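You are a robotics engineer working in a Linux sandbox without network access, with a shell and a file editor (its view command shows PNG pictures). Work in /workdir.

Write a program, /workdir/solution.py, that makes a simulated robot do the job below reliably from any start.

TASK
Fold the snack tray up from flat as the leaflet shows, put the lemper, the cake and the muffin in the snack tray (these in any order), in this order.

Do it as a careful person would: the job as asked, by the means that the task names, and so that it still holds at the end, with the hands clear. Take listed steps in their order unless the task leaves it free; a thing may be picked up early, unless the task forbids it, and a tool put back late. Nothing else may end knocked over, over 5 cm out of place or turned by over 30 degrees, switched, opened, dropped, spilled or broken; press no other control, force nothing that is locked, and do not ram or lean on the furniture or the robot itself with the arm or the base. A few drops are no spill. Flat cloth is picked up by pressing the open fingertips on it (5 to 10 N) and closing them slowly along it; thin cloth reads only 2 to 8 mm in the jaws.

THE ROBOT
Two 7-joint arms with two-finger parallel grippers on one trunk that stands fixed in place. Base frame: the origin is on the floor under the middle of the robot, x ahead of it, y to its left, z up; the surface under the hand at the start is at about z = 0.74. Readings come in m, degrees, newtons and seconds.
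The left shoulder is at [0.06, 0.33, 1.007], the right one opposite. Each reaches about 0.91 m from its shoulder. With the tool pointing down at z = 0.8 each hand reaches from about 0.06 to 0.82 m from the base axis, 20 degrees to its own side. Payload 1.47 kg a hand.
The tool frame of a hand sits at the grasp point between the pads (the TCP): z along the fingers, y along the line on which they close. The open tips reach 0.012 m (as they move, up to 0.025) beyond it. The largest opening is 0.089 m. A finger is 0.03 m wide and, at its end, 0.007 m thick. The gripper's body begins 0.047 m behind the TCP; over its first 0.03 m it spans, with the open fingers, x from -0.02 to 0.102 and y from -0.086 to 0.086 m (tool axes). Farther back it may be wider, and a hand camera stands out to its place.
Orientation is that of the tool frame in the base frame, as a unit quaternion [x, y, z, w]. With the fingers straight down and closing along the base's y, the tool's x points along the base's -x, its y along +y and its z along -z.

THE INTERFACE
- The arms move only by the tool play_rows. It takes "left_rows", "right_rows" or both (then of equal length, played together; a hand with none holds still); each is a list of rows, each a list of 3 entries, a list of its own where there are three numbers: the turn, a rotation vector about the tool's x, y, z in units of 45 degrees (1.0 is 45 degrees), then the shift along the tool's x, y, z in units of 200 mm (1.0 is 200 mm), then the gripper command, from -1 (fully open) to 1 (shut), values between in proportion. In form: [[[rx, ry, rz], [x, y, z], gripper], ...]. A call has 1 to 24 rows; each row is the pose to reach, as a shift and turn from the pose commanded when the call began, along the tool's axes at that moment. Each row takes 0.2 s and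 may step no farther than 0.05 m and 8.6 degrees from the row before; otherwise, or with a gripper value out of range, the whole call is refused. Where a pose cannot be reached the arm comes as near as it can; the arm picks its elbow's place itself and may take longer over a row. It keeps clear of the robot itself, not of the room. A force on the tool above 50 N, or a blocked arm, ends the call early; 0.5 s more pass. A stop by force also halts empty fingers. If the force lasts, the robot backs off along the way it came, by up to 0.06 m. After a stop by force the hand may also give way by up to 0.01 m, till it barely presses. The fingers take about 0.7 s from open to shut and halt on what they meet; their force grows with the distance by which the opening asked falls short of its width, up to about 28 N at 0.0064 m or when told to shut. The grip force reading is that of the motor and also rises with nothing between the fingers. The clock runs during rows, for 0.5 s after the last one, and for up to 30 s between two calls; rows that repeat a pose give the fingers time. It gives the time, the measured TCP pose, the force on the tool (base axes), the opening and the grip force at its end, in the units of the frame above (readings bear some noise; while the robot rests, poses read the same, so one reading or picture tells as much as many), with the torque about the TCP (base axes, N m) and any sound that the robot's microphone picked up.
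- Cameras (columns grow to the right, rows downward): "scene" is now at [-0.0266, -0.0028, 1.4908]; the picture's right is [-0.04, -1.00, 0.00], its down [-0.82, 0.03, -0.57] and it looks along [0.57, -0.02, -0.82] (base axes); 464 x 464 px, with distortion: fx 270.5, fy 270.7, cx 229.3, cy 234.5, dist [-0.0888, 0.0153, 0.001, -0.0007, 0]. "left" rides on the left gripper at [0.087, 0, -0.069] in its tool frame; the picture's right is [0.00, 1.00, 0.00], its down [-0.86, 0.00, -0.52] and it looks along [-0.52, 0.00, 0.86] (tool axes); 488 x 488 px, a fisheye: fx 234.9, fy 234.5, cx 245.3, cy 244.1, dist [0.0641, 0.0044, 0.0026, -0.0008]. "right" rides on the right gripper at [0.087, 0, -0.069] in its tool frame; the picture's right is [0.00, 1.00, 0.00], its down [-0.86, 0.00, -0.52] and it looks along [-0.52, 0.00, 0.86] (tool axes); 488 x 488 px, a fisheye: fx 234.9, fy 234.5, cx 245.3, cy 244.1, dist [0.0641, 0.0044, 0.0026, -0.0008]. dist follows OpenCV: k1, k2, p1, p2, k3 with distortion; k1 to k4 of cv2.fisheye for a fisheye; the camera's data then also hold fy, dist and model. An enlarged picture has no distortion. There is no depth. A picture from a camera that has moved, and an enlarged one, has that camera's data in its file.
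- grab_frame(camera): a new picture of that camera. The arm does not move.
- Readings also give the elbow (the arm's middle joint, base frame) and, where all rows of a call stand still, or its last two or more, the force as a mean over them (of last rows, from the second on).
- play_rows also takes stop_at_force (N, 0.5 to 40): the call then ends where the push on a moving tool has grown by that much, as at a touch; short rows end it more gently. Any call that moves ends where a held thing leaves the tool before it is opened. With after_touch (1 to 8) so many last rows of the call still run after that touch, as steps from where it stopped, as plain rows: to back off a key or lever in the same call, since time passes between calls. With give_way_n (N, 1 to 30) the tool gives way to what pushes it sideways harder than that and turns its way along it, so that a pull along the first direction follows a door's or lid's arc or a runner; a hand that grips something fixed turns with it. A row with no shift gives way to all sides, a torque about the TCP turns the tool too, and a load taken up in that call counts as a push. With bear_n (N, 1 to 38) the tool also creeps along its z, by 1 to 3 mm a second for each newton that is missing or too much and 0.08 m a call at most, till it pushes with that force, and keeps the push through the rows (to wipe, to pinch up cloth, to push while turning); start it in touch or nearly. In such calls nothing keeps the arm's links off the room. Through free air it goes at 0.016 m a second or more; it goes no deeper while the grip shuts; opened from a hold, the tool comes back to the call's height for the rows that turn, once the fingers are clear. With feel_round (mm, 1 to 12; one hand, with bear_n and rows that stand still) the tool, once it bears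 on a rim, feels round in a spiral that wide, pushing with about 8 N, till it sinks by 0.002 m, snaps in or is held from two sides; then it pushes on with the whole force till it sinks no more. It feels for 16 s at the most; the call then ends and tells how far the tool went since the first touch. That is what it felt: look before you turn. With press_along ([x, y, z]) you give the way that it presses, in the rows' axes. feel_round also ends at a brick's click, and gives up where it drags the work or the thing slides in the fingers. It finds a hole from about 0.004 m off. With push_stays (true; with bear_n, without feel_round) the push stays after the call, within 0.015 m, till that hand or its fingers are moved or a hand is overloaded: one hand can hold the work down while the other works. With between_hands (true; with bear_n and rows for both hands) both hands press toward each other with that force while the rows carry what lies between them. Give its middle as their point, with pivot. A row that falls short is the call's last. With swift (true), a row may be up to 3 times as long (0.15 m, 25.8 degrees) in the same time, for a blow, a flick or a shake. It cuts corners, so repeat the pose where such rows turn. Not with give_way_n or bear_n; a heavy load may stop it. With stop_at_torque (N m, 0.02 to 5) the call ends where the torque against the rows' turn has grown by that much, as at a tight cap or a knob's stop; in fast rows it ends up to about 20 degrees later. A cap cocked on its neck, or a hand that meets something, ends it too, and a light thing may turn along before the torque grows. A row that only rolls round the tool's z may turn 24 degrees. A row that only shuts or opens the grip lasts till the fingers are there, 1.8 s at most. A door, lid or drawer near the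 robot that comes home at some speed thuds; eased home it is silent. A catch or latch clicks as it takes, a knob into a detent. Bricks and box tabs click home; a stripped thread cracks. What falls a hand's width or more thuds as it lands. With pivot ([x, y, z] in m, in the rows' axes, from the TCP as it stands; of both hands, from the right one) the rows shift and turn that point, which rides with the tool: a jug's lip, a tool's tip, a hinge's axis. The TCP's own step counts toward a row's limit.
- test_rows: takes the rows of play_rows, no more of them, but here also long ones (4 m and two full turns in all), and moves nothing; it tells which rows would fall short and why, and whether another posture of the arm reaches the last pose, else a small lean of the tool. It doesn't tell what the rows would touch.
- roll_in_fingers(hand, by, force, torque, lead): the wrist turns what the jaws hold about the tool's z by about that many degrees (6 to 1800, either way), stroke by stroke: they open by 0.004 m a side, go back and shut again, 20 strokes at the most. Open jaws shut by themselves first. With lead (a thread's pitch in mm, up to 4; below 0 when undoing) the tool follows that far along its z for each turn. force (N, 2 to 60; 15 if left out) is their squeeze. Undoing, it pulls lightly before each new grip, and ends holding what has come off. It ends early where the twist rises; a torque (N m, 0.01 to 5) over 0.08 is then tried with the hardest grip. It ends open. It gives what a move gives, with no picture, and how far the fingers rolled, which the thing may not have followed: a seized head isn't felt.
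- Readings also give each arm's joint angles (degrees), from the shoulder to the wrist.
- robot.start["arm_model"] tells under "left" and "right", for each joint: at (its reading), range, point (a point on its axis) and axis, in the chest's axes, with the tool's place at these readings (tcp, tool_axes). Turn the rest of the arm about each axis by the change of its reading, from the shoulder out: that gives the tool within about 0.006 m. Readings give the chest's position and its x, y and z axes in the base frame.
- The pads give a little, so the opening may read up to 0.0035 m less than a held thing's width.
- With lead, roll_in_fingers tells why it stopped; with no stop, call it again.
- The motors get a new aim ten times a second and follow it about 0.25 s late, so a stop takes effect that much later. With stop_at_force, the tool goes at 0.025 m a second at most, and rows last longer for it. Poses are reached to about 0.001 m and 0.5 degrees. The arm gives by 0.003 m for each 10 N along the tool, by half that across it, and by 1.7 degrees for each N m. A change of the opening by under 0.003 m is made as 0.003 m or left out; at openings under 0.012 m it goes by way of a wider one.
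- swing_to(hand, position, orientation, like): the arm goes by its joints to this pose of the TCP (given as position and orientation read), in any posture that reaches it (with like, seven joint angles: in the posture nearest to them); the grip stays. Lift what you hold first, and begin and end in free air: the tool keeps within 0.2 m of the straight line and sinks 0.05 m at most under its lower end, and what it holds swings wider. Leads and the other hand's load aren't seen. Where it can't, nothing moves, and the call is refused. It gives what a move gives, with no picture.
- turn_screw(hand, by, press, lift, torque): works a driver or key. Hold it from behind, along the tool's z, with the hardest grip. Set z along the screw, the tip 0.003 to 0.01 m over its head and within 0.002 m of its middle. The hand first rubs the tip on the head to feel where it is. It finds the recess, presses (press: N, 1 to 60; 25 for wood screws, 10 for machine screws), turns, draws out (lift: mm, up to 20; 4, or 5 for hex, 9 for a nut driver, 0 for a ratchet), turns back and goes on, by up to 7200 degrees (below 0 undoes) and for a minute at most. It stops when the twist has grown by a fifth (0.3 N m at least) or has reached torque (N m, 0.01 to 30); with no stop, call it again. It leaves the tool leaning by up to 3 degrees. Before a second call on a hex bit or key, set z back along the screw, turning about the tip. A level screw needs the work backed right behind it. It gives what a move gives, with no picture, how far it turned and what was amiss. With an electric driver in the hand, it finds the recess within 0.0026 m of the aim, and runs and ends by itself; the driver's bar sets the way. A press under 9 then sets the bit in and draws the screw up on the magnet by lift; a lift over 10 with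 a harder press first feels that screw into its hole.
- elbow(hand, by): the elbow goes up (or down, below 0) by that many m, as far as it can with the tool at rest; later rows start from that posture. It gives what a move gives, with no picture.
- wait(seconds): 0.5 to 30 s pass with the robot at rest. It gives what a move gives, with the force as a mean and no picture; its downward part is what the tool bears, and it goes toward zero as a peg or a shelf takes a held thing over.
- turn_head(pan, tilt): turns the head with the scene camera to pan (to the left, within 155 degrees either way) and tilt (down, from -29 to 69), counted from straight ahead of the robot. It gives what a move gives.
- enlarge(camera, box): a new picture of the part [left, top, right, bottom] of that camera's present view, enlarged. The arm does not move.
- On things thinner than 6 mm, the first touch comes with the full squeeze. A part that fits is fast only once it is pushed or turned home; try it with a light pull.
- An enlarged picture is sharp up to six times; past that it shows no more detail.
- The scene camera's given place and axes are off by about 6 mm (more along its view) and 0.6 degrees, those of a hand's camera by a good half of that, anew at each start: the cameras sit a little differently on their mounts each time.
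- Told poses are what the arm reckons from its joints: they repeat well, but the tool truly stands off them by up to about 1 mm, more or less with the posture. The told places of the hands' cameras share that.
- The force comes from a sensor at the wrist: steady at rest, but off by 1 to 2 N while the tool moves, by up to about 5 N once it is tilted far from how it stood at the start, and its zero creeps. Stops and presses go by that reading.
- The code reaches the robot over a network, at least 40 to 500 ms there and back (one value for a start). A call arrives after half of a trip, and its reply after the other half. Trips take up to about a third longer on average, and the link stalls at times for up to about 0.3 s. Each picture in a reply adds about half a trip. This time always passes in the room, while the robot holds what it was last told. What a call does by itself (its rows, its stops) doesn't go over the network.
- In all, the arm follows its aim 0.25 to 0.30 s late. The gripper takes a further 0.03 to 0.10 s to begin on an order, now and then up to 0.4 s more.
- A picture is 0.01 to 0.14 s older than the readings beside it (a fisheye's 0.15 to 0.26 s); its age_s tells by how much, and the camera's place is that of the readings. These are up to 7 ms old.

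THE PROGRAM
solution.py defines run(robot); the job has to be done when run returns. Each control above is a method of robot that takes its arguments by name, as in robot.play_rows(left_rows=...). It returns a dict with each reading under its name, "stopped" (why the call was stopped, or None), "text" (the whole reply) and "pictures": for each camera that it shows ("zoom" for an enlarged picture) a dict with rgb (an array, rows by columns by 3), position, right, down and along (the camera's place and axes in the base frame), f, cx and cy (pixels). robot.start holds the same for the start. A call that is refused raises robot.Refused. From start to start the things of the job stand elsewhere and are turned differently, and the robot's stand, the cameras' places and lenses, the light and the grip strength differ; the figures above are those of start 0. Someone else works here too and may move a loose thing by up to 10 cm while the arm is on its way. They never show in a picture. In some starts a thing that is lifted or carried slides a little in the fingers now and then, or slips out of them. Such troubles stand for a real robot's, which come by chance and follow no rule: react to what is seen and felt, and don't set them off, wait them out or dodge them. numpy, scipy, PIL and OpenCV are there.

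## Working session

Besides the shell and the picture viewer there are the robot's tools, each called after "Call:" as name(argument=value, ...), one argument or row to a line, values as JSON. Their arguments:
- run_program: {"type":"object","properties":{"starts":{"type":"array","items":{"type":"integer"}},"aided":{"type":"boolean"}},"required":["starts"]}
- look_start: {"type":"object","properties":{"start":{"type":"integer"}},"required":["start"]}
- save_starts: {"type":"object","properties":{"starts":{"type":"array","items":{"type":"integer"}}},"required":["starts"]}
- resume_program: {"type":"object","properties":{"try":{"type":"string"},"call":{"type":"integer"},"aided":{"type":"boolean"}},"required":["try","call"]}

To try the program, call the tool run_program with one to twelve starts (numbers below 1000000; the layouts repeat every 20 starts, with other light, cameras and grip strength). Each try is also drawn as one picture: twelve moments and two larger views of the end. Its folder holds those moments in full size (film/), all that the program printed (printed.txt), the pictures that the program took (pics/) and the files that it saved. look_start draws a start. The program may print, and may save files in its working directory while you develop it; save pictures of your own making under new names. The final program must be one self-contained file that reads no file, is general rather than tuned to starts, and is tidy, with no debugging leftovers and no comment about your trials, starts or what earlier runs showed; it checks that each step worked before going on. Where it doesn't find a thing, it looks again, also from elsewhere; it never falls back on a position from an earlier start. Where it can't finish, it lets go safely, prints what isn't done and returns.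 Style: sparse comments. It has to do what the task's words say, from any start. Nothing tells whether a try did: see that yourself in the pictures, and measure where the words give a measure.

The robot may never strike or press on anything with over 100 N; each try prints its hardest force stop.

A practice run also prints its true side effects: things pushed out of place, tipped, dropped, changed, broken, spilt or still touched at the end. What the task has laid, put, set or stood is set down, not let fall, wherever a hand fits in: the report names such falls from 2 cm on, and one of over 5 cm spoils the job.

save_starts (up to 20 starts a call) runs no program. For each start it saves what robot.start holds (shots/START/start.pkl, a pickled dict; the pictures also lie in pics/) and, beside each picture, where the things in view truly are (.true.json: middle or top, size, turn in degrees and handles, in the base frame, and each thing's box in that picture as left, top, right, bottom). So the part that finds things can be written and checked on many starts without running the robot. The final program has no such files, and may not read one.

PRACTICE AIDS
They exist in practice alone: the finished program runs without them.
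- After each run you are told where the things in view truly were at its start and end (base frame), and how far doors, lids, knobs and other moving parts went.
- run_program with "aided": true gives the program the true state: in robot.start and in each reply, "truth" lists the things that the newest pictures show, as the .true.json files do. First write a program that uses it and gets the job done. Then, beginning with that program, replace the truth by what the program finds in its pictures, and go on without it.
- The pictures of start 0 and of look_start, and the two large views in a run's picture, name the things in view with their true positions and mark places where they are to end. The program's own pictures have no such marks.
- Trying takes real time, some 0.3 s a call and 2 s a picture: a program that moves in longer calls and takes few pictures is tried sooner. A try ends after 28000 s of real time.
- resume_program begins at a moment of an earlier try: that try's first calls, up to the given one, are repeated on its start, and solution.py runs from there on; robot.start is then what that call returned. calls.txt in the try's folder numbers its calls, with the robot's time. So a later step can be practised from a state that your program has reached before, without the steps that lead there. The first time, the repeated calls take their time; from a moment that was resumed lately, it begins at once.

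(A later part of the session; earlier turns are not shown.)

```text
truly, parts that move: snack tray front wall turns from 90 (shut) to 0 (open) degrees: -0 at the start, -0 to 161.4 on the way, 89.4 at the end; snack tray left outer wall turns from 90 (shut) to 0 (open) degrees: 0 at the start, 0 to 90.5 on the way, 89.4 at the end; snack tray back wall turns from 90 (shut) to 0 (open) degrees: -0 at the start, -0 to 161.1 on the way, 89.4 at the end; snack tray left front ear turns from 90 (shut) to 0 (open) degrees: -0 at the start, -78.9 to 157.1 on the way, 89.5 at the end; snack tray left wall top turns from 90 (shut) to 0 (open) degrees: -0 at the start, -0 to 98.9 on the way, 84.3 at the end; snack tray left back ear turns from 90 (shut) to 0 (open) degrees: 0 at the start, -78.9 to 157.2 on the way, 89.5 at the end; snack tray left inner wall turns from 90 (shut) to 0 (open) degrees: -0 at the start, -0 to 109.5 on the way, 94.8 at the end; snack tray right outer wall turns from 90 (shut) to 0 (open) degrees: 0 at the start, 0 to 89.9 on the way, 89.4 at the end
The tray is folded and the snacks are in it.

start 23: the program ran to its end; ended at 775 s after 397 calls; force stops 0; side effects: none; picture: runs/062_start23/film.png
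truly, at the start (base frame, m): snack tray middle [0.452, 0.145, 0.741], turned -63.0 degrees; lemper middle [0.375, -0.201, 0.766], turned 24.0 degrees; snack tray inside top [0.455, 0.146, 0.743], turned -63.0 degrees; cake middle [0.445, -0.166, 0.765], turned -61.0 degrees; muffin middle [0.514, -0.132, 0.767], turned -64.0 degrees; snack tray front wall middle [0.38, 0.108, 0.741], turned to -0.0 degrees (shut 90.0, open 0.0); snack tray back wall middle [0.523, 0.182, 0.741], turned to -0.0 degrees (shut 90.0, open 0.0); snack tray left outer wall middle [0.396, 0.253, 0.741], turned to 0.0 degrees (shut 90.0, open 0.0); snack tray left front ear middle [0.327, 0.214, 0.741], turned to -0.0 degrees (shut 90.0, open 0.0); snack tray left wall top middle [0.383, 0.278, 0.741], turned to -0.0 degrees (shut 90.0, open 0.0); snack tray left back ear middle [0.467, 0.287, 0.741], turned to 0.0 degrees (shut 90.0, open 0.0); snack tray right outer wall middle [0.508, 0.036, 0.741], turned to 0.0 degrees (shut 90.0, open 0.0); snack tray right front ear middle [0.436, 0.002, 0.741], turned to 0.0 degrees (shut 90.0, open 0.0); snack tray right back ear middle [0.577, 0.075, 0.741], turned to -0.0 degrees (shut 90.0, open 0.0); snack tray left inner wall middle [0.371, 0.302, 0.741], turned to -0.0 degrees (shut 90.0, open 0.0); cake board middle [0.445, -0.166, 0.744], turned -64.0 degrees
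truly, at the end (base frame, m): snack tray middle [0.436, 0.168, 0.741], turned -85.0 degrees; lemper middle [0.433, 0.214, 0.76], turned -175.0 degrees; snack tray inside top [0.44, 0.168, 0.743], turned -85.0 degrees; cake middle [0.435, 0.159, 0.759], turned 5.0 degrees; muffin middle [0.441, 0.116, 0.761], turned -43.0 degrees; cake board middle [0.445, -0.166, 0.744], turned -64.0 degrees; snack tray left wall top middle [0.427, 0.263, 0.79], turned to 88.1 degrees (shut 90.0, open 0.0); snack tray right wall top middle [0.445, 0.073, 0.79], turned to 83.3 degrees (shut 90.0, open 0.0); snack tray left outer wall middle [0.427, 0.266, 0.766], turned to 89.4 degrees (shut 90.0, open 0.0); snack tray right front ear middle [0.413, 0.07, 0.764], turned to 89.5 degrees (shut 90.0, open 0.0); snack tray left inner wall middle [0.427, 0.259, 0.766], turned to 91.1 degrees (shut 90.0, open 0.0); snack tray right outer wall middle [0.445, 0.07, 0.766], turned to 89.4 degrees (shut 90.0, open 0.0); snack tray right inner wall middle [0.444, 0.077, 0.767], turned to 95.8 degrees (shut 90.0, open 0.0); snack tray front wall middle [0.379, 0.163, 0.766], turned to 89.4 degrees (shut 90.0, open 0.0); snack tray back wall middle [0.492, 0.173, 0.766], turned to 89.4 degrees (shut 90.0, open 0.0); sieve disc middle [0.545, -0.385, 0.75], turned -90.0 degrees
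truly, parts that move: snack tray front wall turns from 90 (shut) to 0 (open) degrees: -0 at the start, -0 to 161.5 on the way, 89.4 at the end; snack tray back wall turns from 90 (shut) to 0 (open) degrees: -0 at the start, -0 to 161.2 on the way, 89.4 at the end; snack tray left outer wall turns from 90 (shut) to 0 (open) degrees: 0 at the start, 0 to 90.5 on the way, 89.4 at the end; snack tray left front ear turns from 90 (shut) to 0 (open) degrees: -0 at the start, -78.9 to 157.3 on the way, 89.5 at the end; snack tray left wall top turns from 90 (shut) to 0 (open) degrees: -0 at the start, -0 to 98.6 on the way, 88.1 at the end; snack tray left back ear turns from 90 (shut) to 0 (open) degrees: 0 at the start, -78.9 to 158 on the way, 89.5 at the end; snack tray right outer wall turns from 90 (shut) to 0 (open) degrees: 0 at the start, 0 to 89.9 on the way, 89.4 at the end; snack tray right front ear turns from 90 (shut) to 0 (open) degrees: 0 at the start, -78.9 to 154.9 on the way, 89.5 at the end
The tray is folded and the snacks are in it.

start 24: the program ran to its end; ended at 870 s after 390 calls; force stops 0; side effects: none; picture: runs/062_start24/film.png
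truly, at the start (base frame, m): snack tray middle [0.558, 0.193, 0.741], turned -71.0 degrees; lemper middle [0.663, -0.093, 0.766], turned -156.0 degrees; snack tray inside top [0.562, 0.195, 0.743], turned -71.0 degrees; cake middle [0.593, -0.128, 0.765], turned 119.0 degrees; muffin middle [0.524, -0.163, 0.767], turned 116.0 degrees; snack tray left front ear middle [0.444, 0.28, 0.741], turned to -0.0 degrees (shut 90.0, open 0.0); snack tray front wall middle [0.482, 0.167, 0.741], turned to -0.0 degrees (shut 90.0, open 0.0); cake board middle [0.593, -0.128, 0.744], turned 116.0 degrees; snack tray left outer wall middle [0.518, 0.309, 0.741], turned to 0.0 degrees (shut 90.0, open 0.0); snack tray left wall top middle [0.509, 0.335, 0.741], turned to -0.0 degrees (shut 90.0, open 0.0); snack tray left inner wall middle [0.5, 0.36, 0.741], turned to -0.0 degrees (shut 90.0, open 0.0); snack tray left back ear middle [0.593, 0.332, 0.741], turned to 0.0 degrees (shut 90.0, open 0.0); snack tray right front ear middle [0.523, 0.054, 0.741], turned to 0.0 degrees (shut 90.0, open 0.0); snack tray back wall middle [0.634, 0.22, 0.741], turned to -0.0 degrees (shut 90.0, open 0.0); sieve disc middle [0.645, -0.335, 0.75], turned -90.0 degrees; snack tray right inner wall middle [0.617, 0.027, 0.741], turned to -0.0 degrees (shut 90.0, open 0.0)
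truly, at the end (base frame, m): snack tray middle [0.461, 0.145, 0.741], turned -87.0 degrees; lemper middle [0.459, 0.187, 0.76], turned 3.0 degrees; snack tray inside top [0.465, 0.145, 0.743], turned -87.0 degrees; cake middle [0.458, 0.136, 0.759], turned -177.0 degrees; muffin middle [0.464, 0.093, 0.761], turned 149.0 degrees; snack tray left wall top middle [0.456, 0.24, 0.79], turned to 85.3 degrees (shut 90.0, open 0.0); snack tray right wall top middle [0.465, 0.05, 0.79], turned to 86.8 degrees (shut 90.0, open 0.0); snack tray right front ear middle [0.433, 0.048, 0.764], turned to 89.5 degrees (shut 90.0, open 0.0); snack tray left outer wall middle [0.456, 0.243, 0.766], turned to 89.4 degrees (shut 90.0, open 0.0); snack tray right outer wall middle [0.465, 0.046, 0.766], turned to 89.4 degrees (shut 90.0, open 0.0); snack tray left inner wall middle [0.456, 0.236, 0.767], turned to 93.8 degrees (shut 90.0, open 0.0); snack tray right inner wall middle [0.465, 0.053, 0.766], turned to 92.3 degrees (shut 90.0, open 0.0); cake board middle [0.593, -0.128, 0.744], turned 116.0 degrees; snack tray front wall middle [0.404, 0.142, 0.766], turned to 89.4 degrees (shut 90.0, open 0.0); snack tray back wall middle [0.517, 0.148, 0.766], turned to 89.4 degrees (shut 90.0, open 0.0); sieve disc middle [0.645, -0.335, 0.75], turned -90.0 degrees
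truly, parts that move: snack tray left front ear turns from 90 (shut) to 0 (open) degrees: -0 at the start, -78.9 to 158.4 on the way, 89.5 at the end; snack tray front wall turns from 90 (shut) to 0 (open) degrees: -0 at the start, -0 to 161.5 on the way, 89.4 at the end; snack tray left outer wall turns from 90 (shut) to 0 (open) degrees: 0 at the start, 0 to 90.5 on the way, 89.4 at the end; snack tray left wall top turns from 90 (shut) to 0 (open) degrees: -0 at the start, -0 to 98.9 on the way, 85.3 at the end; snack tray left inner wall turns from 90 (shut) to 0 (open) degrees: -0 at the start, -0 to 109.2 on the way, 93.8 at the end; snack tray left back ear turns from 90 (shut) to 0 (open) degrees: 0 at the start, -78.9 to 158.6 on the way, 89.5 at the end; snack tray right front ear turns from 90 (shut) to 0 (open) degrees: 0 at the start, -78.9 to 157 on the way, 89.5 at the end; snack tray back wall turns from 90 (shut) to 0 (open) degrees: -0 at the start, -0 to 161.1 on the way, 89.4 at the end
The tray is folded and the snacks are in it.

start 25: the program ran to its end; ended at 689 s after 386 calls; force stops 0; side effects: none; picture: runs/062_start25/film.png
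truly, at the start (base frame, m): snack tray middle [0.473, 0.256, 0.741], turned 66.0 degrees; lemper middle [0.574, -0.153, 0.766], turned 87.0 degrees; snack tray inside top [0.47, 0.258, 0.743], turned 66.0 degrees; cake middle [0.576, -0.075, 0.765], turned 2.0 degrees; muffin middle [0.577, 0.002, 0.767], turned -1.0 degrees; snack tray back wall middle [0.399, 0.288, 0.741], turned to -0.0 degrees (shut 90.0, open 0.0); snack tray left back ear middle [0.353, 0.178, 0.741], turned to 0.0 degrees (shut 90.0, open 0.0); snack tray left outer wall middle [0.424, 0.144, 0.741], turned to 0.0 degrees (shut 90.0, open 0.0); snack tray left wall top middle [0.414, 0.119, 0.741], turned to -0.0 degrees (shut 90.0, open 0.0); snack tray right back ear middle [0.448, 0.397, 0.741], turned to -0.0 degrees (shut 90.0, open 0.0); snack tray left inner wall middle [0.403, 0.094, 0.741], turned to -0.0 degrees (shut 90.0, open 0.0); snack tray front wall middle [0.547, 0.224, 0.741], turned to -0.0 degrees (shut 90.0, open 0.0); snack tray right outer wall middle [0.522, 0.368, 0.741], turned to 0.0 degrees (shut 90.0, open 0.0); snack tray left front ear middle [0.498, 0.115, 0.741], turned to -0.0 degrees (shut 90.0, open 0.0); snack tray right wall top middle [0.533, 0.393, 0.741], turned to -0.0 degrees (shut 90.0, open 0.0); cake board middle [0.576, -0.075, 0.744], turned -1.0 degrees
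truly, at the end (base frame, m): snack tray middle [0.428, 0.176, 0.741], turned 98.0 degrees; lemper middle [0.422, 0.222, 0.76], turned -171.0 degrees; snack tray inside top [0.424, 0.175, 0.743], turned 98.0 degrees; cake middle [0.427, 0.167, 0.759], turned 8.0 degrees; muffin middle [0.436, 0.123, 0.761], turned 22.0 degrees; snack tray right wall top middle [0.414, 0.27, 0.79], turned to 89.1 degrees (shut 90.0, open 0.0); snack tray left wall top middle [0.442, 0.082, 0.79], turned to 83.4 degrees (shut 90.0, open 0.0); snack tray left back ear middle [0.41, 0.077, 0.764], turned to 89.5 degrees (shut 90.0, open 0.0); snack tray right outer wall middle [0.414, 0.273, 0.766], turned to 89.4 degrees (shut 90.0, open 0.0); snack tray right inner wall middle [0.415, 0.266, 0.766], turned to 90.0 degrees (shut 90.0, open 0.0); snack tray left outer wall middle [0.443, 0.078, 0.766], turned to 89.4 degrees (shut 90.0, open 0.0); snack tray left inner wall middle [0.442, 0.085, 0.767], turned to 95.7 degrees (shut 90.0, open 0.0); cake board middle [0.576, -0.075, 0.744], turned -1.0 degrees; snack tray back wall middle [0.372, 0.168, 0.766], turned to 89.4 degrees (shut 90.0, open 0.0); snack tray front wall middle [0.485, 0.184, 0.766], turned to 89.4 degrees (shut 90.0, open 0.0); sieve disc middle [0.595, -0.285, 0.75], turned -90.0 degrees
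truly, parts that move: snack tray back wall turns from 90 (shut) to 0 (open) degrees: -0 at the start, -0 to 161.5 on the way, 89.4 at the end; snack tray left back ear turns from 90 (shut) to 0 (open) degrees: 0 at the start, -78.9 to 156.5 on the way, 89.5 at the end; snack tray left outer wall turns from 90 (shut) to 0 (open) degrees: 0 at the start, 0 to 90.5 on the way, 89.4 at the end; snack tray left wall top turns from 90 (shut) to 0 (open) degrees: -0 at the start, -0 to 92.1 on the way, 83.4 at the end; snack tray right back ear turns from 90 (shut) to 0 (open) degrees: -0 at the start, -78.9 to 157.4 on the way, 89.5 at the end; snack tray left inner wall turns from 90 (shut) to 0 (open) degrees: -0 at the start, -0 to 110.4 on the way, 95.7 at the end; snack tray front wall turns from 90 (shut) to 0 (open) degrees: -0 at the start, -0 to 161.1 on the way, 89.4 at the end; snack tray right outer wall turns from 90 (shut) to 0 (open) degrees: 0 at the start, 0 to 90.1 on the way, 89.4 at the end
The tray is folded and the snacks are in it.

start 26: the program ran to its end; ended at 798 s after 399 calls; force stops 0; side effects: none; picture: runs/062_start26/film.png
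truly, at the start (base frame, m): snack tray middle [0.473, 0.249, 0.741], turned 29.0 degrees; lemper middle [0.651, -0.121, 0.766], turned 158.0 degrees; snack tray inside top [0.471, 0.252, 0.743], turned 29.0 degrees; cake middle [0.578, -0.094, 0.765], turned 73.0 degrees; muffin middle [0.505, -0.068, 0.767], turned 70.0 degrees; snack tray back wall middle [0.433, 0.319, 0.741], turned to -0.0 degrees (shut 90.0, open 0.0); snack tray front wall middle [0.512, 0.178, 0.741], turned to -0.0 degrees (shut 90.0, open 0.0); snack tray right outer wall middle [0.58, 0.308, 0.741], turned to 0.0 degrees (shut 90.0, open 0.0); snack tray left outer wall middle [0.365, 0.19, 0.741], turned to 0.0 degrees (shut 90.0, open 0.0); snack tray right back ear middle [0.539, 0.376, 0.741], turned to -0.0 degrees (shut 90.0, open 0.0); snack tray left back ear middle [0.33, 0.26, 0.741], turned to 0.0 degrees (shut 90.0, open 0.0); snack tray right wall top middle [0.604, 0.321, 0.741], turned to -0.0 degrees (shut 90.0, open 0.0); snack tray left wall top middle [0.341, 0.176, 0.741], turned to -0.0 degrees (shut 90.0, open 0.0); cake board middle [0.578, -0.094, 0.744], turned 70.0 degrees; snack tray right front ear middle [0.615, 0.237, 0.741], turned to 0.0 degrees (shut 90.0, open 0.0); snack tray left front ear middle [0.406, 0.122, 0.741], turned to -0.0 degrees (shut 90.0, open 0.0)
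truly, at the end (base frame, m): snack tray middle [0.43, 0.169, 0.741], turned 95.0 degrees; lemper middle [0.425, 0.214, 0.76], turned -176.0 degrees; snack tray inside top [0.426, 0.168, 0.743], turned 95.0 degrees; cake middle [0.427, 0.159, 0.759], turned 5.0 degrees; muffin middle [0.434, 0.116, 0.761], turned 91.0 degrees; snack tray right wall top middle [0.422, 0.264, 0.79], turned to 86.0 degrees (shut 90.0, open 0.0); snack tray left wall top middle [0.438, 0.074, 0.79], turned to 78.5 degrees (shut 90.0, open 0.0); snack tray right outer wall middle [0.421, 0.267, 0.766], turned to 89.4 degrees (shut 90.0, open 0.0); snack tray left outer wall middle [0.438, 0.071, 0.766], turned to 89.5 degrees (shut 90.0, open 0.0); snack tray right inner wall middle [0.422, 0.26, 0.766], turned to 93.1 degrees (shut 90.0, open 0.0); snack tray left inner wall middle [0.438, 0.078, 0.767], turned to 100.5 degrees (shut 90.0, open 0.0); snack tray left front ear middle [0.47, 0.077, 0.764], turned to 89.5 degrees (shut 90.0, open 0.0); cake board middle [0.578, -0.094, 0.744], turned 70.0 degrees; snack tray back wall middle [0.373, 0.164, 0.766], turned to 89.4 degrees (shut 90.0, open 0.0); snack tray front wall middle [0.486, 0.174, 0.766], turned to 89.4 degrees (shut 90.0, open 0.0); sieve disc middle [0.595, -0.285, 0.75], turned -90.0 degrees
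truly, parts that move: snack tray back wall turns from 90 (shut) to 0 (open) degrees: -0 at the start, -0 to 161.4 on the way, 89.4 at the end; snack tray front wall turns from 90 (shut) to 0 (open) degrees: -0 at the start, -0 to 161.2 on the way, 89.4 at the end; snack tray right outer wall turns from 90 (shut) to 0 (open) degrees: 0 at the start, 0 to 90.5 on the way, 89.4 at the end; snack tray left outer wall turns from 90 (shut) to 0 (open) degrees: 0 at the start, 0 to 90.6 on the way, 89.5 at the end; snack tray right back ear turns from 90 (shut) to 0 (open) degrees: -0 at the start, -78.9 to 157.3 on the way, 89.5 at the end; snack tray left back ear turns from 90 (shut) to 0 (open) degrees: 0 at the start, -78.9 to 158.3 on the way, 89.5 at the end; snack tray right wall top turns from 90 (shut) to 0 (open) degrees: -0 at the start, -0 to 99 on the way, 86 at the end; snack tray left wall top turns from 90 (shut) to 0 (open) degrees: -0 at the start, -0 to 81.8 on the way, 78.5 at the end
The tray is folded and the snacks are in it.

start 27: the program ran to its end; ended at 813 s after 399 calls; force stops 1, the hardest at 50 N; side effects: none; picture: runs/062_start27/film.png
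truly, at the start (base frame, m): snack tray middle [0.459, 0.085, 0.741], turned -104.0 degrees; lemper middle [0.451, -0.269, 0.766], turned -9.0 degrees; snack tray inside top [0.463, 0.084, 0.743], turned -104.0 degrees; cake middle [0.529, -0.278, 0.765], turned -94.0 degrees; muffin middle [0.605, -0.286, 0.767], turned -97.0 degrees; snack tray front wall middle [0.381, 0.105, 0.741], turned to -0.0 degrees (shut 90.0, open 0.0); snack tray left outer wall middle [0.489, 0.204, 0.741], turned to 0.0 degrees (shut 90.0, open 0.0); snack tray back wall middle [0.538, 0.066, 0.741], turned to -0.0 degrees (shut 90.0, open 0.0); snack tray left front ear middle [0.412, 0.221, 0.741], turned to -0.0 degrees (shut 90.0, open 0.0); snack tray left wall top middle [0.496, 0.231, 0.741], turned to -0.0 degrees (shut 90.0, open 0.0); snack tray left back ear middle [0.565, 0.182, 0.741], turned to 0.0 degrees (shut 90.0, open 0.0); snack tray right outer wall middle [0.429, -0.033, 0.741], turned to 0.0 degrees (shut 90.0, open 0.0); snack tray left inner wall middle [0.503, 0.257, 0.741], turned to -0.0 degrees (shut 90.0, open 0.0); snack tray right front ear middle [0.353, -0.011, 0.741], turned to 0.0 degrees (shut 90.0, open 0.0); snack tray right back ear middle [0.507, -0.05, 0.741], turned to -0.0 degrees (shut 90.0, open 0.0); snack tray right wall top middle [0.423, -0.06, 0.741], turned to -0.0 degrees (shut 90.0, open 0.0)
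truly, at the end (base frame, m): snack tray middle [0.446, 0.095, 0.741], turned -89.0 degrees; lemper middle [0.447, 0.139, 0.76], turned 1.0 degrees; snack tray inside top [0.45, 0.095, 0.743], turned -89.0 degrees; cake middle [0.445, 0.084, 0.759], turned -179.0 degrees; muffin middle [0.448, 0.042, 0.761], turned -51.0 degrees; snack tray left wall top middle [0.445, 0.19, 0.79], turned to 86.3 degrees (shut 90.0, open 0.0); snack tray right wall top middle [0.447, -0.001, 0.79], turned to 82.9 degrees (shut 90.0, open 0.0); snack tray left outer wall middle [0.445, 0.193, 0.766], turned to 89.4 degrees (shut 90.0, open 0.0); snack tray right outer wall middle [0.447, -0.004, 0.766], turned to 89.4 degrees (shut 90.0, open 0.0); snack tray left inner wall middle [0.445, 0.186, 0.766], turned to 92.8 degrees (shut 90.0, open 0.0); snack tray right inner wall middle [0.447, 0.003, 0.767], turned to 96.2 degrees (shut 90.0, open 0.0); cake board middle [0.529, -0.278, 0.744], turned -97.0 degrees; snack tray front wall middle [0.389, 0.094, 0.766], turned to 89.4 degrees (shut 90.0, open 0.0); snack tray back wall middle [0.503, 0.095, 0.766], turned to 89.4 degrees (shut 90.0, open 0.0); tray leaflet middle [0.76, 0.193, 0.873], turned -107.0 degrees; sieve disc middle [0.645, -0.485, 0.75], turned -90.0 degrees
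truly, parts that move: snack tray front wall turns from 90 (shut) to 0 (open) degrees: -0 at the start, -0 to 161.5 on the way, 89.4 at the end; snack tray left outer wall turns from 90 (shut) to 0 (open) degrees: 0 at the start, 0 to 90.5 on the way, 89.4 at the end; snack tray back wall turns from 90 (shut) to 0 (open) degrees: -0 at the start, -0 to 161.2 on the way, 89.4 at the end; snack tray left front ear turns from 90 (shut) to 0 (open) degrees: -0 at the start, -78.9 to 157.9 on the way, 89.5 at the end; snack tray left wall top turns from 90 (shut) to 0 (open) degrees: -0 at the start, -0 to 99.5 on the way, 86.3 at the end; snack tray left back ear turns from 90 (shut) to 0 (open) degrees: 0 at the start, -78.9 to 157.5 on the way, 89.5 at the end; snack tray right outer wall turns from 90 (shut) to 0 (open) degrees: 0 at the start, 0 to 90.5 on the way, 89.4 at the end; snack tray left inner wall turns from 90 (shut) to 0 (open) degrees: -0 at the start, -0 to 108.5 on the way, 92.8 at the end
Trouble with the near wall: stopped in row 3 (left hand): the force on the tool passed its limit at 50 N (the readings are from after the stop); the commanded pose is now the measured one.
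The tray is folded and the snacks are in it.

start 28: the program ran to its end; ended at 789 s after 392 calls; force stops 0; side effects: none; picture: runs/062_start28/film.png
truly, at the start (base frame, m): snack tray middle [0.387, 0.126, 0.741], turned -123.0 degrees; lemper middle [0.397, -0.174, 0.766], turned -23.0 degrees; snack tray inside top [0.39, 0.124, 0.743], turned -123.0 degrees; cake middle [0.47, -0.202, 0.765], turned -108.0 degrees; muffin middle [0.542, -0.229, 0.767], turned -111.0 degrees; snack tray back wall middle [0.455, 0.083, 0.741], turned to -0.0 degrees (shut 90.0, open 0.0); snack tray left back ear middle [0.518, 0.184, 0.741], turned to 0.0 degrees (shut 90.0, open 0.0); snack tray left outer wall middle [0.452, 0.229, 0.741], turned to 0.0 degrees (shut 90.0, open 0.0); cake board middle [0.47, -0.202, 0.744], turned -111.0 degrees; snack tray right back ear middle [0.389, -0.017, 0.741], turned to -0.0 degrees (shut 90.0, open 0.0); snack tray front wall middle [0.319, 0.17, 0.741], turned to -0.0 degrees (shut 90.0, open 0.0); snack tray left wall top middle [0.467, 0.253, 0.741], turned to -0.0 degrees (shut 90.0, open 0.0); snack tray right outer wall middle [0.321, 0.023, 0.741], turned to 0.0 degrees (shut 90.0, open 0.0); snack tray left inner wall middle [0.482, 0.275, 0.741], turned to -0.0 degrees (shut 90.0, open 0.0); snack tray left front ear middle [0.384, 0.27, 0.741], turned to -0.0 degrees (shut 90.0, open 0.0); snack tray right wall top middle [0.306, 0.0, 0.741], turned to -0.0 degrees (shut 90.0, open 0.0)
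truly, at the end (base frame, m): snack tray middle [0.388, 0.079, 0.741], turned -87.0 degrees; lemper middle [0.387, 0.125, 0.76], turned 3.0 degrees; snack tray inside top [0.392, 0.079, 0.743], turned -87.0 degrees; cake middle [0.385, 0.07, 0.759], turned -177.0 degrees; muffin middle [0.39, 0.027, 0.761], turned -78.0 degrees; cake board middle [0.47, -0.202, 0.744], turned -111.0 degrees; snack tray left wall top middle [0.383, 0.174, 0.79], turned to 89.6 degrees (shut 90.0, open 0.0); snack tray right wall top middle [0.392, -0.016, 0.79], turned to 86.0 degrees (shut 90.0, open 0.0); snack tray left outer wall middle [0.383, 0.178, 0.766], turned to 89.4 degrees (shut 90.0, open 0.0); snack tray right outer wall middle [0.392, -0.019, 0.766], turned to 89.4 degrees (shut 90.0, open 0.0); snack tray left inner wall middle [0.383, 0.171, 0.766], turned to 89.6 degrees (shut 90.0, open 0.0); snack tray right inner wall middle [0.392, -0.012, 0.766], turned to 93.1 degrees (shut 90.0, open 0.0); tray leaflet middle [0.674, 0.27, 0.873], turned -109.0 degrees; snack tray front wall middle [0.331, 0.077, 0.766], turned to 89.4 degrees (shut 90.0, open 0.0); snack tray back wall middle [0.444, 0.082, 0.766], turned to 89.4 degrees (shut 90.0, open 0.0); sieve disc middle [0.545, -0.435, 0.75], turned -90.0 degrees
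truly, parts that move: snack tray back wall turns from 90 (shut) to 0 (open) degrees: -0 at the start, -0 to 161.2 on the way, 89.4 at the end; snack tray left back ear turns from 90 (shut) to 0 (open) degrees: 0 at the start, -78.9 to 157.4 on the way, 89.5 at the end; snack tray left outer wall turns from 90 (shut) to 0 (open) degrees: 0 at the start, 0 to 89.9 on the way, 89.4 at the end; snack tray right back ear turns from 90 (shut) to 0 (open) degrees: -0 at the start, -78.9 to 155.7 on the way, 89.5 at the end; snack tray front wall turns from 90 (shut) to 0 (open) degrees: -0 at the start, -0 to 161.4 on the way, 89.4 at the end; snack tray left wall top turns from 90 (shut) to 0 (open) degrees: -0 at the start, -0 to 98.9 on the way, 89.6 at the end; snack tray right outer wall turns from 90 (shut) to 0 (open) degrees: 0 at the start, 0 to 90.5 on the way, 89.4 at the end; snack tray left inner wall turns from 90 (shut) to 0 (open) degrees: -0 at the start, -0.2 to 100.9 on the way, 89.6 at the end
The tray is folded and the snacks are in it.

start 29: the program ran to its end; ended at 784 s after 396 calls; force stops 0; side effects: none; picture: runs/062_start29/film.png
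truly, at the start (base frame, m): snack tray middle [0.575, 0.288, 0.741], turned 132.0 degrees; lemper middle [0.534, -0.196, 0.766], turned 146.0 degrees; snack tray inside top [0.572, 0.285, 0.743], turned 132.0 degrees; cake middle [0.468, -0.154, 0.765], turned 61.0 degrees; muffin middle [0.402, -0.113, 0.767], turned 58.0 degrees; snack tray right back ear middle [0.436, 0.323, 0.741], turned to -0.0 degrees (shut 90.0, open 0.0); snack tray back wall middle [0.515, 0.234, 0.741], turned to -0.0 degrees (shut 90.0, open 0.0); snack tray right outer wall middle [0.493, 0.379, 0.741], turned to 0.0 degrees (shut 90.0, open 0.0); snack tray right wall top middle [0.475, 0.399, 0.741], turned to -0.0 degrees (shut 90.0, open 0.0); snack tray right inner wall middle [0.457, 0.419, 0.741], turned to -0.0 degrees (shut 90.0, open 0.0); snack tray right front ear middle [0.554, 0.429, 0.741], turned to 0.0 degrees (shut 90.0, open 0.0); snack tray front wall middle [0.635, 0.342, 0.741], turned to -0.0 degrees (shut 90.0, open 0.0); snack tray left back ear middle [0.596, 0.146, 0.741], turned to 0.0 degrees (shut 90.0, open 0.0); snack tray left outer wall middle [0.657, 0.197, 0.741], turned to 0.0 degrees (shut 90.0, open 0.0); snack tray left wall top middle [0.676, 0.177, 0.741], turned to -0.0 degrees (shut 90.0, open 0.0); snack tray left front ear middle [0.714, 0.252, 0.741], turned to -0.0 degrees (shut 90.0, open 0.0)
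truly, at the end (base frame, m): snack tray middle [0.462, 0.144, 0.741], turned 92.0 degrees; lemper middle [0.462, 0.19, 0.76], turned -178.0 degrees; snack tray inside top [0.458, 0.144, 0.743], turned 92.0 degrees; cake middle [0.46, 0.135, 0.759], turned 2.0 degrees; muffin middle [0.465, 0.092, 0.761], turned 75.0 degrees; cake board middle [0.468, -0.154, 0.744], turned 58.0 degrees; snack tray right wall top middle [0.458, 0.24, 0.79], turned to 85.6 degrees (shut 90.0, open 0.0); snack tray left wall top middle [0.466, 0.049, 0.79], turned to 83.6 degrees (shut 90.0, open 0.0); snack tray left back ear middle [0.434, 0.048, 0.764], turned to 89.5 degrees (shut 90.0, open 0.0); snack tray right outer wall middle [0.458, 0.243, 0.766], turned to 89.4 degrees (shut 90.0, open 0.0); snack tray left outer wall middle [0.466, 0.046, 0.766], turned to 89.4 degrees (shut 90.0, open 0.0); snack tray right inner wall middle [0.458, 0.236, 0.766], turned to 93.5 degrees (shut 90.0, open 0.0); snack tray left inner wall middle [0.466, 0.053, 0.767], turned to 95.5 degrees (shut 90.0, open 0.0); snack tray back wall middle [0.405, 0.142, 0.766], turned to 89.4 degrees (shut 90.0, open 0.0); snack tray front wall middle [0.519, 0.147, 0.766], turned to 89.4 degrees (shut 90.0, open 0.0); sieve disc middle [0.645, -0.335, 0.75], turned -90.0 degrees
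truly, parts that move: snack tray right back ear turns from 90 (shut) to 0 (open) degrees: -0 at the start, -78.9 to 157.5 on the way, 89.5 at the end; snack tray back wall turns from 90 (shut) to 0 (open) degrees: -0 at the start, -0 to 161.5 on the way, 89.4 at the end; snack tray right outer wall turns from 90 (shut) to 0 (open) degrees: 0 at the start, 0 to 90 on the way, 89.4 at the end; snack tray right wall top turns from 90 (shut) to 0 (open) degrees: -0 at the start, -0 to 98.8 on the way, 85.6 at the end; snack tray right inner wall turns from 90 (shut) to 0 (open) degrees: -0 at the start, -0 to 110.2 on the way, 93.5 at the end; snack tray right front ear turns from 90 (shut) to 0 (open) degrees: 0 at the start, -78.9 to 157.4 on the way, 89.5 at the end; snack tray front wall turns from 90 (shut) to 0 (open) degrees: -0 at the start, -0 to 161.1 on the way, 89.4 at the end; snack tray left back ear turns from 90 (shut) to 0 (open) degrees: 0 at the start, -78.9 to 155.7 on the way, 89.5 at the end
The tray is folded and the snacks are in it.

start 30: the program ran to its end; ended at 770 s after 400 calls; force stops 0; side effects: none; picture: runs/062_start30/film.png
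truly, at the start (base frame, m): snack tray middle [0.627, 0.088, 0.741], turned -79.0 degrees; lemper middle [0.601, -0.211, 0.766], turned -28.0 degrees; snack tray inside top [0.631, 0.089, 0.743], turned -79.0 degrees; cake middle [0.672, -0.244, 0.765], turned -113.0 degrees; muffin middle [0.741, -0.278, 0.767], turned -116.0 degrees; snack tray front wall middle [0.548, 0.072, 0.741], turned to -0.0 degrees (shut 90.0, open 0.0); snack tray left front ear middle [0.526, 0.189, 0.741], turned to -0.0 degrees (shut 90.0, open 0.0); cake board middle [0.672, -0.244, 0.744], turned -116.0 degrees; snack tray right front ear middle [0.573, -0.045, 0.741], turned to 0.0 degrees (shut 90.0, open 0.0); snack tray right inner wall middle [0.661, -0.085, 0.741], turned to -0.0 degrees (shut 90.0, open 0.0); snack tray left outer wall middle [0.603, 0.208, 0.741], turned to 0.0 degrees (shut 90.0, open 0.0); snack tray left wall top middle [0.597, 0.235, 0.741], turned to -0.0 degrees (shut 90.0, open 0.0); snack tray right wall top middle [0.656, -0.059, 0.741], turned to -0.0 degrees (shut 90.0, open 0.0); snack tray left inner wall middle [0.592, 0.261, 0.741], turned to -0.0 degrees (shut 90.0, open 0.0); snack tray right outer wall middle [0.651, -0.032, 0.741], turned to 0.0 degrees (shut 90.0, open 0.0)
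truly, at the end (base frame, m): snack tray middle [0.485, 0.129, 0.741], turned -91.0 degrees; lemper middle [0.485, 0.172, 0.76], turned -1.0 degrees; snack tray inside top [0.489, 0.128, 0.743], turned -91.0 degrees; cake middle [0.483, 0.119, 0.759], turned 179.0 degrees; muffin middle [0.483, 0.076, 0.761], turned -66.0 degrees; snack tray right wall top middle [0.484, 0.033, 0.79], turned to 85.2 degrees (shut 90.0, open 0.0); snack tray left wall top middle [0.486, 0.224, 0.79], turned to 88.8 degrees (shut 90.0, open 0.0); snack tray right front ear middle [0.452, 0.034, 0.764], turned to 89.5 degrees (shut 90.0, open 0.0); snack tray right outer wall middle [0.484, 0.03, 0.766], turned to 89.4 degrees (shut 90.0, open 0.0); snack tray left outer wall middle [0.486, 0.227, 0.766], turned to 89.4 degrees (shut 90.0, open 0.0); snack tray right inner wall middle [0.484, 0.037, 0.767], turned to 93.9 degrees (shut 90.0, open 0.0); snack tray left inner wall middle [0.486, 0.22, 0.766], turned to 90.3 degrees (shut 90.0, open 0.0); snack tray right back ear middle [0.516, 0.033, 0.764], turned to 89.5 degrees (shut 90.0, open 0.0); snack tray front wall middle [0.428, 0.129, 0.766], turned to 89.4 degrees (shut 90.0, open 0.0); snack tray back wall middle [0.542, 0.128, 0.766], turned to 89.4 degrees (shut 90.0, open 0.0); cake board middle [0.672, -0.244, 0.744], turned -116.0 degrees
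truly, parts that move: snack tray front wall turns from 90 (shut) to 0 (open) degrees: -0 at the start, -0 to 161.5 on the way, 89.4 at the end; snack tray left front ear turns from 90 (shut) to 0 (open) degrees: -0 at the start, -78.9 to 157.7 on the way, 89.5 at the end; snack tray right front ear turns from 90 (shut) to 0 (open) degrees: 0 at the start, -78.9 to 157.8 on the way, 89.5 at the end; snack tray right inner wall turns from 90 (shut) to 0 (open) degrees: -0 at the start, -0 to 109.8 on the way, 93.9 at the end; snack tray left outer wall turns from 90 (shut) to 0 (open) degrees: 0 at the start, 0 to 90.5 on the way, 89.4 at the end; snack tray left wall top turns from 90 (shut) to 0 (open) degrees: -0 at the start, -0 to 99.2 on the way, 88.8 at the end; snack tray right wall top turns from 90 (shut) to 0 (open) degrees: -0 at the start, -0 to 97.7 on the way, 85.2 at the end; snack tray left inner wall turns from 90 (shut) to 0 (open) degrees: -0 at the start, -0 to 101.4 on the way, 90.3 at the end
The tray is folded and the snacks are in it.

start 34: the program ran to its end; ended at 844 s after 389 calls; force stops 0; side effects: none; picture: runs/062_start34/film.png
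truly, at the start (base frame, m): snack tray middle [0.455, 0.299, 0.741], turned -89.0 degrees; lemper middle [0.469, -0.061, 0.766], turned -36.0 degrees; snack tray inside top [0.459, 0.299, 0.743], turned -89.0 degrees; cake middle [0.534, -0.105, 0.765], turned -121.0 degrees; muffin middle [0.598, -0.147, 0.767], turned -124.0 degrees; snack tray front wall middle [0.374, 0.298, 0.741], turned to -0.0 degrees (shut 90.0, open 0.0); cake board middle [0.534, -0.105, 0.744], turned -124.0 degrees; snack tray right outer wall middle [0.456, 0.176, 0.741], turned to 0.0 degrees (shut 90.0, open 0.0); snack tray back wall middle [0.535, 0.3, 0.741], turned to -0.0 degrees (shut 90.0, open 0.0); snack tray right front ear middle [0.377, 0.178, 0.741], turned to 0.0 degrees (shut 90.0, open 0.0); snack tray right wall top middle [0.456, 0.149, 0.741], turned to -0.0 degrees (shut 90.0, open 0.0); snack tray right back ear middle [0.535, 0.18, 0.741], turned to -0.0 degrees (shut 90.0, open 0.0); snack tray right inner wall middle [0.456, 0.122, 0.741], turned to -0.0 degrees (shut 90.0, open 0.0); snack tray left outer wall middle [0.453, 0.421, 0.741], turned to 0.0 degrees (shut 90.0, open 0.0); snack tray left front ear middle [0.374, 0.417, 0.741], turned to -0.0 degrees (shut 90.0, open 0.0); snack tray left back ear middle [0.533, 0.419, 0.741], turned to 0.0 degrees (shut 90.0, open 0.0)
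truly, at the end (base frame, m): snack tray middle [0.43, 0.168, 0.741], turned -85.0 degrees; lemper middle [0.425, 0.211, 0.76], turned 5.0 degrees; snack tray inside top [0.434, 0.169, 0.743], turned -85.0 degrees; cake middle [0.428, 0.159, 0.759], turned -176.0 degrees; muffin middle [0.433, 0.115, 0.761], turned -88.0 degrees; snack tray left wall top middle [0.422, 0.263, 0.79], turned to 85.8 degrees (shut 90.0, open 0.0); snack tray right wall top middle [0.438, 0.073, 0.79], turned to 84.9 degrees (shut 90.0, open 0.0); cake board middle [0.534, -0.105, 0.744], turned -124.0 degrees; snack tray left outer wall middle [0.422, 0.267, 0.766], turned to 89.4 degrees (shut 90.0, open 0.0); snack tray right front ear middle [0.405, 0.071, 0.764], turned to 89.5 degrees (shut 90.0, open 0.0); snack tray left inner wall middle [0.422, 0.259, 0.766], turned to 93.3 degrees (shut 90.0, open 0.0); snack tray right outer wall middle [0.438, 0.07, 0.766], turned to 89.4 degrees (shut 90.0, open 0.0); snack tray right inner wall middle [0.437, 0.077, 0.767], turned to 94.2 degrees (shut 90.0, open 0.0); snack tray front wall middle [0.373, 0.164, 0.766], turned to 89.4 degrees (shut 90.0, open 0.0); snack tray back wall middle [0.486, 0.173, 0.766], turned to 89.4 degrees (shut 90.0, open 0.0); sieve disc middle [0.595, -0.335, 0.75], turned -90.0 degrees
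truly, parts that move: snack tray front wall turns from 90 (shut) to 0 (open) degrees: -0 at the start, -0 to 161.4 on the way, 89.4 at the end; snack tray right outer wall turns from 90 (shut) to 0 (open) degrees: 0 at the start, 0 to 89.7 on the way, 89.4 at the end; snack tray back wall turns from 90 (shut) to 0 (open) degrees: -0 at the start, -0 to 161 on the way, 89.4 at the end; snack tray right front ear turns from 90 (shut) to 0 (open) degrees: 0 at the start, -78.9 to 157.9 on the way, 89.5 at the end; snack tray right wall top turns from 90 (shut) to 0 (open) degrees: -0 at the start, -0 to 95.5 on the way, 84.9 at the end; snack tray right back ear turns from 90 (shut) to 0 (open) degrees: -0 at the start, -78.8 to 157.1 on the way, 89.5 at the end; snack tray right inner wall turns from 90 (shut) to 0 (open) degrees: -0 at the start, -0 to 102.8 on the way, 94.2 at the end; snack tray left outer wall turns from 90 (shut) to 0 (open) degrees: 0 at the start, 0 to 90 on the way, 89.4 at the end
The tray is folded and the snacks are in it.
```

```bash
cd /workdir; n=$(grep -n "PRINT" runs/062_start21/trace.txt | head -1 | cut -d: -f1); sed -n "$((n-32)),$((n+14))p" runs/062_start21/trace.txt | sed -E 's/ tilt 0//; s/\[ +/[/g; s/ +\]/]/g; s/  +/ /g; s/, /,/g; s/work.last_end.fold_end//; s/W [0-9]+\/[0-9]+ //; s/ R 90\/90.*OTHER/ OTHER/; s/OTHER \[[^]]*\]/O/' | cut -c1-250
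```

```text
#246 449.7 .__init__.aside L [274.4 19.7 145.2] w0.0 g23.0 F[0.3,-0.4,0.1] q[-21,-22,3,148,1,53,-68] | [0.428 0.166 96.] L 79/79 0/-0/0 R 90/90 89/83/96
#247 451.9 .__init__.travel.turn_for.aside R [-263.8 76.2 146.7] w34.8 g0.0 F[0.1,0.0,0.0] q[0,-13,35,138,9,53,-143] | [0.428 0.166 96.] L 79/79 0/-0/0 R 90/90 89/83/96
#248 458.0 .__init__.travel.turn_for.swing R [-263.2 76. 146.5] w34.8 g0.0 F[0.1,0.3,0.7] q[32,-11,3,138,1,52,130] | [0.428 0.166 96.] L 79/79 0/-0/0 R 90/90 89/83/96
#249 460.6 .__init__.travel R [-45.8 -0.5 62.] w0.0 g23.2 F[-0.2,-0.5,0.6] q[40,28,10,106,2,42,131] | [0.428 0.166 96.] L 79/79 0/-0/0 R 90/90 89/83/96
#250 464.2 .__init__.land.lower R [-45.5 -0.5 5.8] w0.0 g21.8 F[0.0,-0.1,1.2] q[40,34,9,106,2,35,130] | [0.428 0.166 96.] L 79/79 0/-0/0 R 90/90 89/83/96 STOP row 16 (right hand): the force on the tool changed by as much as
#251 466.0 .__init__.bear R [-45. -1.2 4.8] w0.0 g22.3 F[-8.0,-7.8,28.4] q[41,34,9,106,1,35,131] | [0.429 0.167 96.] L 79/79 0/-0/0 R 90/90 89/83/96
#252 467.4 .__init__.bear R [-45.1 -1.2 5.] w0.0 g22.1 F[0.0,-3.3,26.7] q[41,34,8,107,1,33,131] | [0.429 0.167 96.] L 79/79 0/-0/0 R 90/90 89/83/96
#253 469.7 .look.travel.turn_for.swing L [271.9 21.1 146.3] w0.0 g22.5 F[0.4,-0.3,0.3] q[-18,-22,0,148,0,54,7] | [0.429 0.167 96.] L 79/79 0/-0/0 O F[-0.5,-4.0,28.4] q[41,34,8,107,1,33,131]
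#254 471.8 .look.travel L [160.2 0.2 105.5] w30.0 g0.1 F[0.0,-0.4,-0.1] q[-8,-14,8,149,3,45,4] | [0.429 0.167 96.] L 79/79 0/-0/0 O F[-0.3,-3.6,27.7] q[41,34,8,107,1,33,131]
 FIT @256 err [1.1 -1.7] -0.2 agree 0.74 moved 3.6 seen L 85/85 0/0/0 R 89/89 90/90/90 | [0.429 0.167 96.] W 88/88 L 79/79 0/-0/0 R 90/90 89/83/96
#257 475.4 .lift_edge.travel L [193.2 -2.5 16.1] w30.0 g0.1 F[0.3,-0.2,0.2] q[-8,1,0,153,15,27,-15] | [0.429 0.167 96.] L 79/79 0/-0/0 O F[-0.5,-3.8,28.0] q[41,34,8,107,1,33,131]
#258 477.4 .lift_edge.land.lower L [193. -2. 2.9] w30.0 g0.1 F[0.5,-0.3,0.2] q[-8,3,1,153,17,24,-16] | [0.429 0.167 96.] L 79/79 0/-0/0 O F[-0.7,-3.9,28.4] q[41,34,8,107,1,33,131] STOP row 7 (left hand): the force on the tool changed by as much as w
#259 480.0 .lift_edge L [183.1 -2.4 2.7] w31.2 g4.1 F[-1.9,6.9,3.2] q[-6,4,1,153,15,25,-13] | [0.429 0.167 96.] L 79/79 0/0/0 O F[-0.5,-3.6,28.3] q[41,34,8,107,1,33,131]
#260 481.4 .lift_edge.bear L [183. -2.4 2.7] w31.2 g3.6 F[-0.9,7.5,0.9] q[-6,4,1,153,15,25,-13] | [0.429 0.167 96.] L 79/79 0/0/0 O F[-0.7,-3.8,28.5] q[41,34,8,107,1,33,131]
#261 482.9 .lift_edge.bear L [182.7 -2.6 6.6] w31.2 g3.9 F[-1.0,7.4,0.5] q[-7,3,1,153,17,25,-15] | [0.429 0.167 96.] L 79/79 0/2/2 O F[-0.8,-4.0,28.5] q[41,34,8,107,1,33,131]
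#262 484.5 .lift_edge.bear L [181.9 -2.3 12.1] w31.2 g3.9 F[0.4,7.5,0.7] q[-7,2,1,153,16,26,-14] | [0.429 0.167 96.] L 79/79 0/5/5 O F[-0.7,-4.0,28.5] q[41,34,8,107,1,33,131]
#263 486.1 .lift_edge.bear L [181. -2.1 17.1] w31.2 g3.9 F[-1.4,7.4,1.3] q[-7,1,1,153,16,28,-13] | [0.429 0.167 96.] L 79/79 1/8/8 O F[-0.7,-3.8,28.3] q[41,34,8,107,1,33,131]
#264 487.7 .lift_edge.bear L [178.5 -2.5 23.9] w31.5 g4.2 F[-1.6,8.2,2.1] q[-6,-1,2,153,14,29,-11] | [0.429 0.167 96.] L 79/79 1/12/12 O F[-0.6,-3.9,28.6] q[41,34,8,107,1,33,131]
#265 489.3 .lift_edge.bear L [175.1 -2.3 30.1] w31.2 g4.4 F[0.1,7.5,2.6] q[-6,-2,2,152,14,30,-11] | [0.429 0.167 96.] L 79/79 1/16/16 O F[-0.6,-3.8,28.3] q[41,34,8,107,1,33,131]
#266 490.9 .lift_edge.bear L [170.8 -2.2 35.4] w31.2 g4.1 F[-2.2,7.0,3.7] q[-6,-3,2,152,14,31,-10] | [0.429 0.167 96.] L 79/79 -0/19/22 O F[-0.6,-3.8,28.2] q[41,34,8,107,1,33,131]
#267 492.5 .lift_edge.bear L [165.7 -2.2 40.5] w31.2 g3.4 F[-1.1,6.5,5.2] q[-6,-4,2,152,14,32,-9] | [0.429 0.167 96.] L 79/79 -0/20/30 O F[-0.6,-3.8,28.3] q[41,34,8,107,1,33,131]
#268 496.1 .lift_edge L [192.1 -1.7 30.7] w30.0 g0.1 F[0.3,-0.5,0.4] q[-8,-2,0,152,15,31,-15] | [0.429 0.167 96.] L 79/79 1/5/10 O F[-0.5,-4.0,27.9] q[41,34,8,107,1,33,131]
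#269 497.1 .roll_end L [218.8 -2.6 29.9] w0.0 g22.6 F[0.3,-0.1,-0.2] q[-13,2,-6,148,33,39,-40] | [0.429 0.167 96.] L 79/79 1/5/10 O F[-0.7,-4.3,29.2] q[41,34,8,107,1,33,131]
#270 498.2 .roll_end L [214.6 -2.1 7.1] w0.0 g22.8 F[0.0,-0.3,0.4] q[-12,6,-5,148,37,36,-43] | [0.429 0.167 96.] L 79/79 1/5/10 O F[-0.5,-3.7,28.5] q[41,34,8,107,1,33,131]
#271 501.9 .roll_end L [88.7 -1.9 74.5] w0.0 g22.4 F[0.9,1.1,2.0] q[-2,-7,5,150,34,39,-19] | [0.429 0.167 96.] L 79/87 68/45/30 O F[-0.5,-3.6,28.0] q[41,34,8,107,1,33,131]
#272 503.1 .roll_end L [94.7 -6.4 69.7] w27.9 g0.4 F[-0.6,0.0,1.8] q[-3,-6,5,150,32,38,-18] | [0.429 0.167 96.] L 79/89 81/38/25 O F[-0.3,-3.3,27.9] q[41,34,8,107,1,33,131]
#273 504.4 .roll_end L [101.6 -17.3 62.2] w56.0 g0.1 F[-0.7,0.0,1.8] q[-3,-3,5,148,30,36,-18] | [0.429 0.167 96.] L 89/89 89/37/24 O F[-0.6,-3.8,28.4] q[41,34,8,107,1,33,131]
#274 505.8 .roll_end L [98. -26.5 56.4] w56.0 g0.4 F[-0.7,0.7,2.0] q[-2,0,6,146,27,34,-14] | [0.429 0.167 96.] L 89/90 90/44/27 O F[-0.3,-3.7,28.2] q[41,34,8,107,1,33,131]
#275 507.0 .roll_end L [96.1 -31.9 48.6] w56.4 g1.1 F[-1.3,0.0,2.9] q[-2,2,6,145,28,33,-14] | [0.429 0.167 96.] L 89/90 90/57/28 O F[-0.2,-3.5,27.8] q[41,34,8,107,1,33,131]
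#276 508.6 .roll_end L [86.5 -33. 42.4] w31.5 g0.3 F[1.2,-0.1,1.9] q[0,2,7,145,19,31,-3] | [0.429 0.167 96.] L 89/89 88/84/24 O F[-0.4,-3.9,28.1] q[41,34,8,107,1,33,131]
#277 511.2 .roll_end L [85.7 -32.9 7.5] w31.9 g0.7 F[1.0,-1.9,1.8] q[5,9,6,144,-2,27,18] | [0.429 0.167 96.] L 90/90 90/99/54 O F[-0.5,-3.6,28.5] q[41,34,8,107,1,33,131]
#278 512.6 .close_on_wall L [91.2 -32.2 9.7] w16.3 g9.1 F[0.0,1.2,3.5] q[4,8,6,144,-1,27,16] | [0.43 0.166 96.] L 89/89 89/76/94 R 90/90 89/83/96 STOP row 5 (right hand): the force on the tool passed its limit at 50
 PRINT Trouble with the left end: stopped in row 5 (right hand): the force on the tool passed its limit at 50 N (the readings are from after the stop); the commanded pose is now the measured one.
#280 514.8 work.back_off.aside.rise R [-41.8 -0.7 20.2] w0.0 g23.6 F[0.2,0.0,-0.4] q[41,32,8,107,2,35,131] | [0.43 0.164 96.] L 89/89 89/73/100 R 90/90 89/83/96
#281 515.8 work.back_off.aside.rise R [-41.8 0.2 85.2] w0.0 g23.0 F[-0.1,-0.3,0.4] q[41,25,8,106,2,43,131] | [0.43 0.164 96.] L 89/89 89/73/100 R 90/90 89/83/96
#282 517.6 work.back_off.aside R [-258.2 77.8 144.9] w0.0 g22.9 F[0.2,-0.1,0.4] q[33,-11,2,138,1,52,131] | [0.43 0.163 96.] L 89/89 89/73/100 R 90/90 89/83/96
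#283 519.2 work.back_off.grip L [83.1 -32. 9.5] w40.5 g0.5 F[0.6,-0.5,-0.2] q[4,9,6,144,-1,27,17] | [0.429 0.173 96.] L 89/89 86/69/74 R 90/90 89/83/96
#284 520.4 work.back_off.aside.rise L [78.8 -32.3 24.4] w40.5 g1.0 F[0.6,-0.3,-0.3] q[4,6,6,144,-1,30,16] | [0.428 0.177 96.] tilt 4 L 89/89 85/66/73 R 90/90 89/83/96
#285 521.4 work.back_off.aside.rise L [79.2 -32.8 86.4] w40.9 g1.4 F[0.0,-0.3,-0.3] q[4,-3,6,142,1,41,15] | [0.427 0.177 96.] tilt 5 L 89/89 85/66/73 R 90/90 89/83/96
#286 523.2 work.back_off.aside L [79.2 -32.2 147.4] w40.9 g1.4 F[0.8,-0.5,-0.3] q[-11,-22,-7,148,-3,54,18] | [0.399 0.355 125.] tilt 5 L 89/89 84/66/73 R 90/90 89/83/96
#287 524.7 work.prepare.survey L [79.2 -31. 257.1] w40.9 g1.6 F[-0.2,-0.8,-0.3] q[-18,-25,-12,131,-5,73,21] | [0.398 0.444 138.] tilt 5 L 89/89 84/66/73 R 90/90 89/83/96
#288 527.0 work.prepare.survey.swing L [78.8 -31.1 255.9] w40.9 g1.6 F[0.4,-0.5,-0.5] q[-31,-24,-1,132,-1,72,-60] | [0.296 0.465 62.] tilt 6 L 89/89 84/66/73 R 90/90 89/83/96
#289 530.6 work.prepare.survey R [-839.2 -517.6 254.3] w0.0 g22.9 F[0.1,-0.1,0.3] q[-3,-27,-25,132,-11,74,142] | [0.296 0.465 62.] tilt 6 L 89/89 84/66/73 R 90/90 89/83/96
#290 536.1 work.prepare.survey.swing R [-839.5 -519.2 255.7] w0.0 g22.9 F[0.2,0.1,0.3] q[-30,-24,-2,131,0,72,-60] | [0.296 0.465 62.] tilt 6 L 89/89 84/66/73 R 90/90 89/83/96
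#291 537.1 work.prepare.survey | [0.296 0.465 62.] tilt 6 L 89/89 84/66/73 R 90/90 89/83/96
 FIT @293 err [-451.9 -344.8] -50.3 agree 0.64 moved 14.3 seen L 85/85 10/15/12 R 89/89 90/90/90 | [0.296 0.465 62.] tilt 6 W 88/88 L 89/89 84/66/73 R 90/90 89/83/96
#294 541.9 work.prepare.survey.look.travel.turn_for.aside L [79.6 -31.1 148.1] w40.9 g1.7 F[0.4,-0.5,0.0] q[1,-20,24,145,10,54,-68] | [0.298 0.2 4.] tilt 5 L 89/89 84/66/73 R 90/90 89/83/96
```

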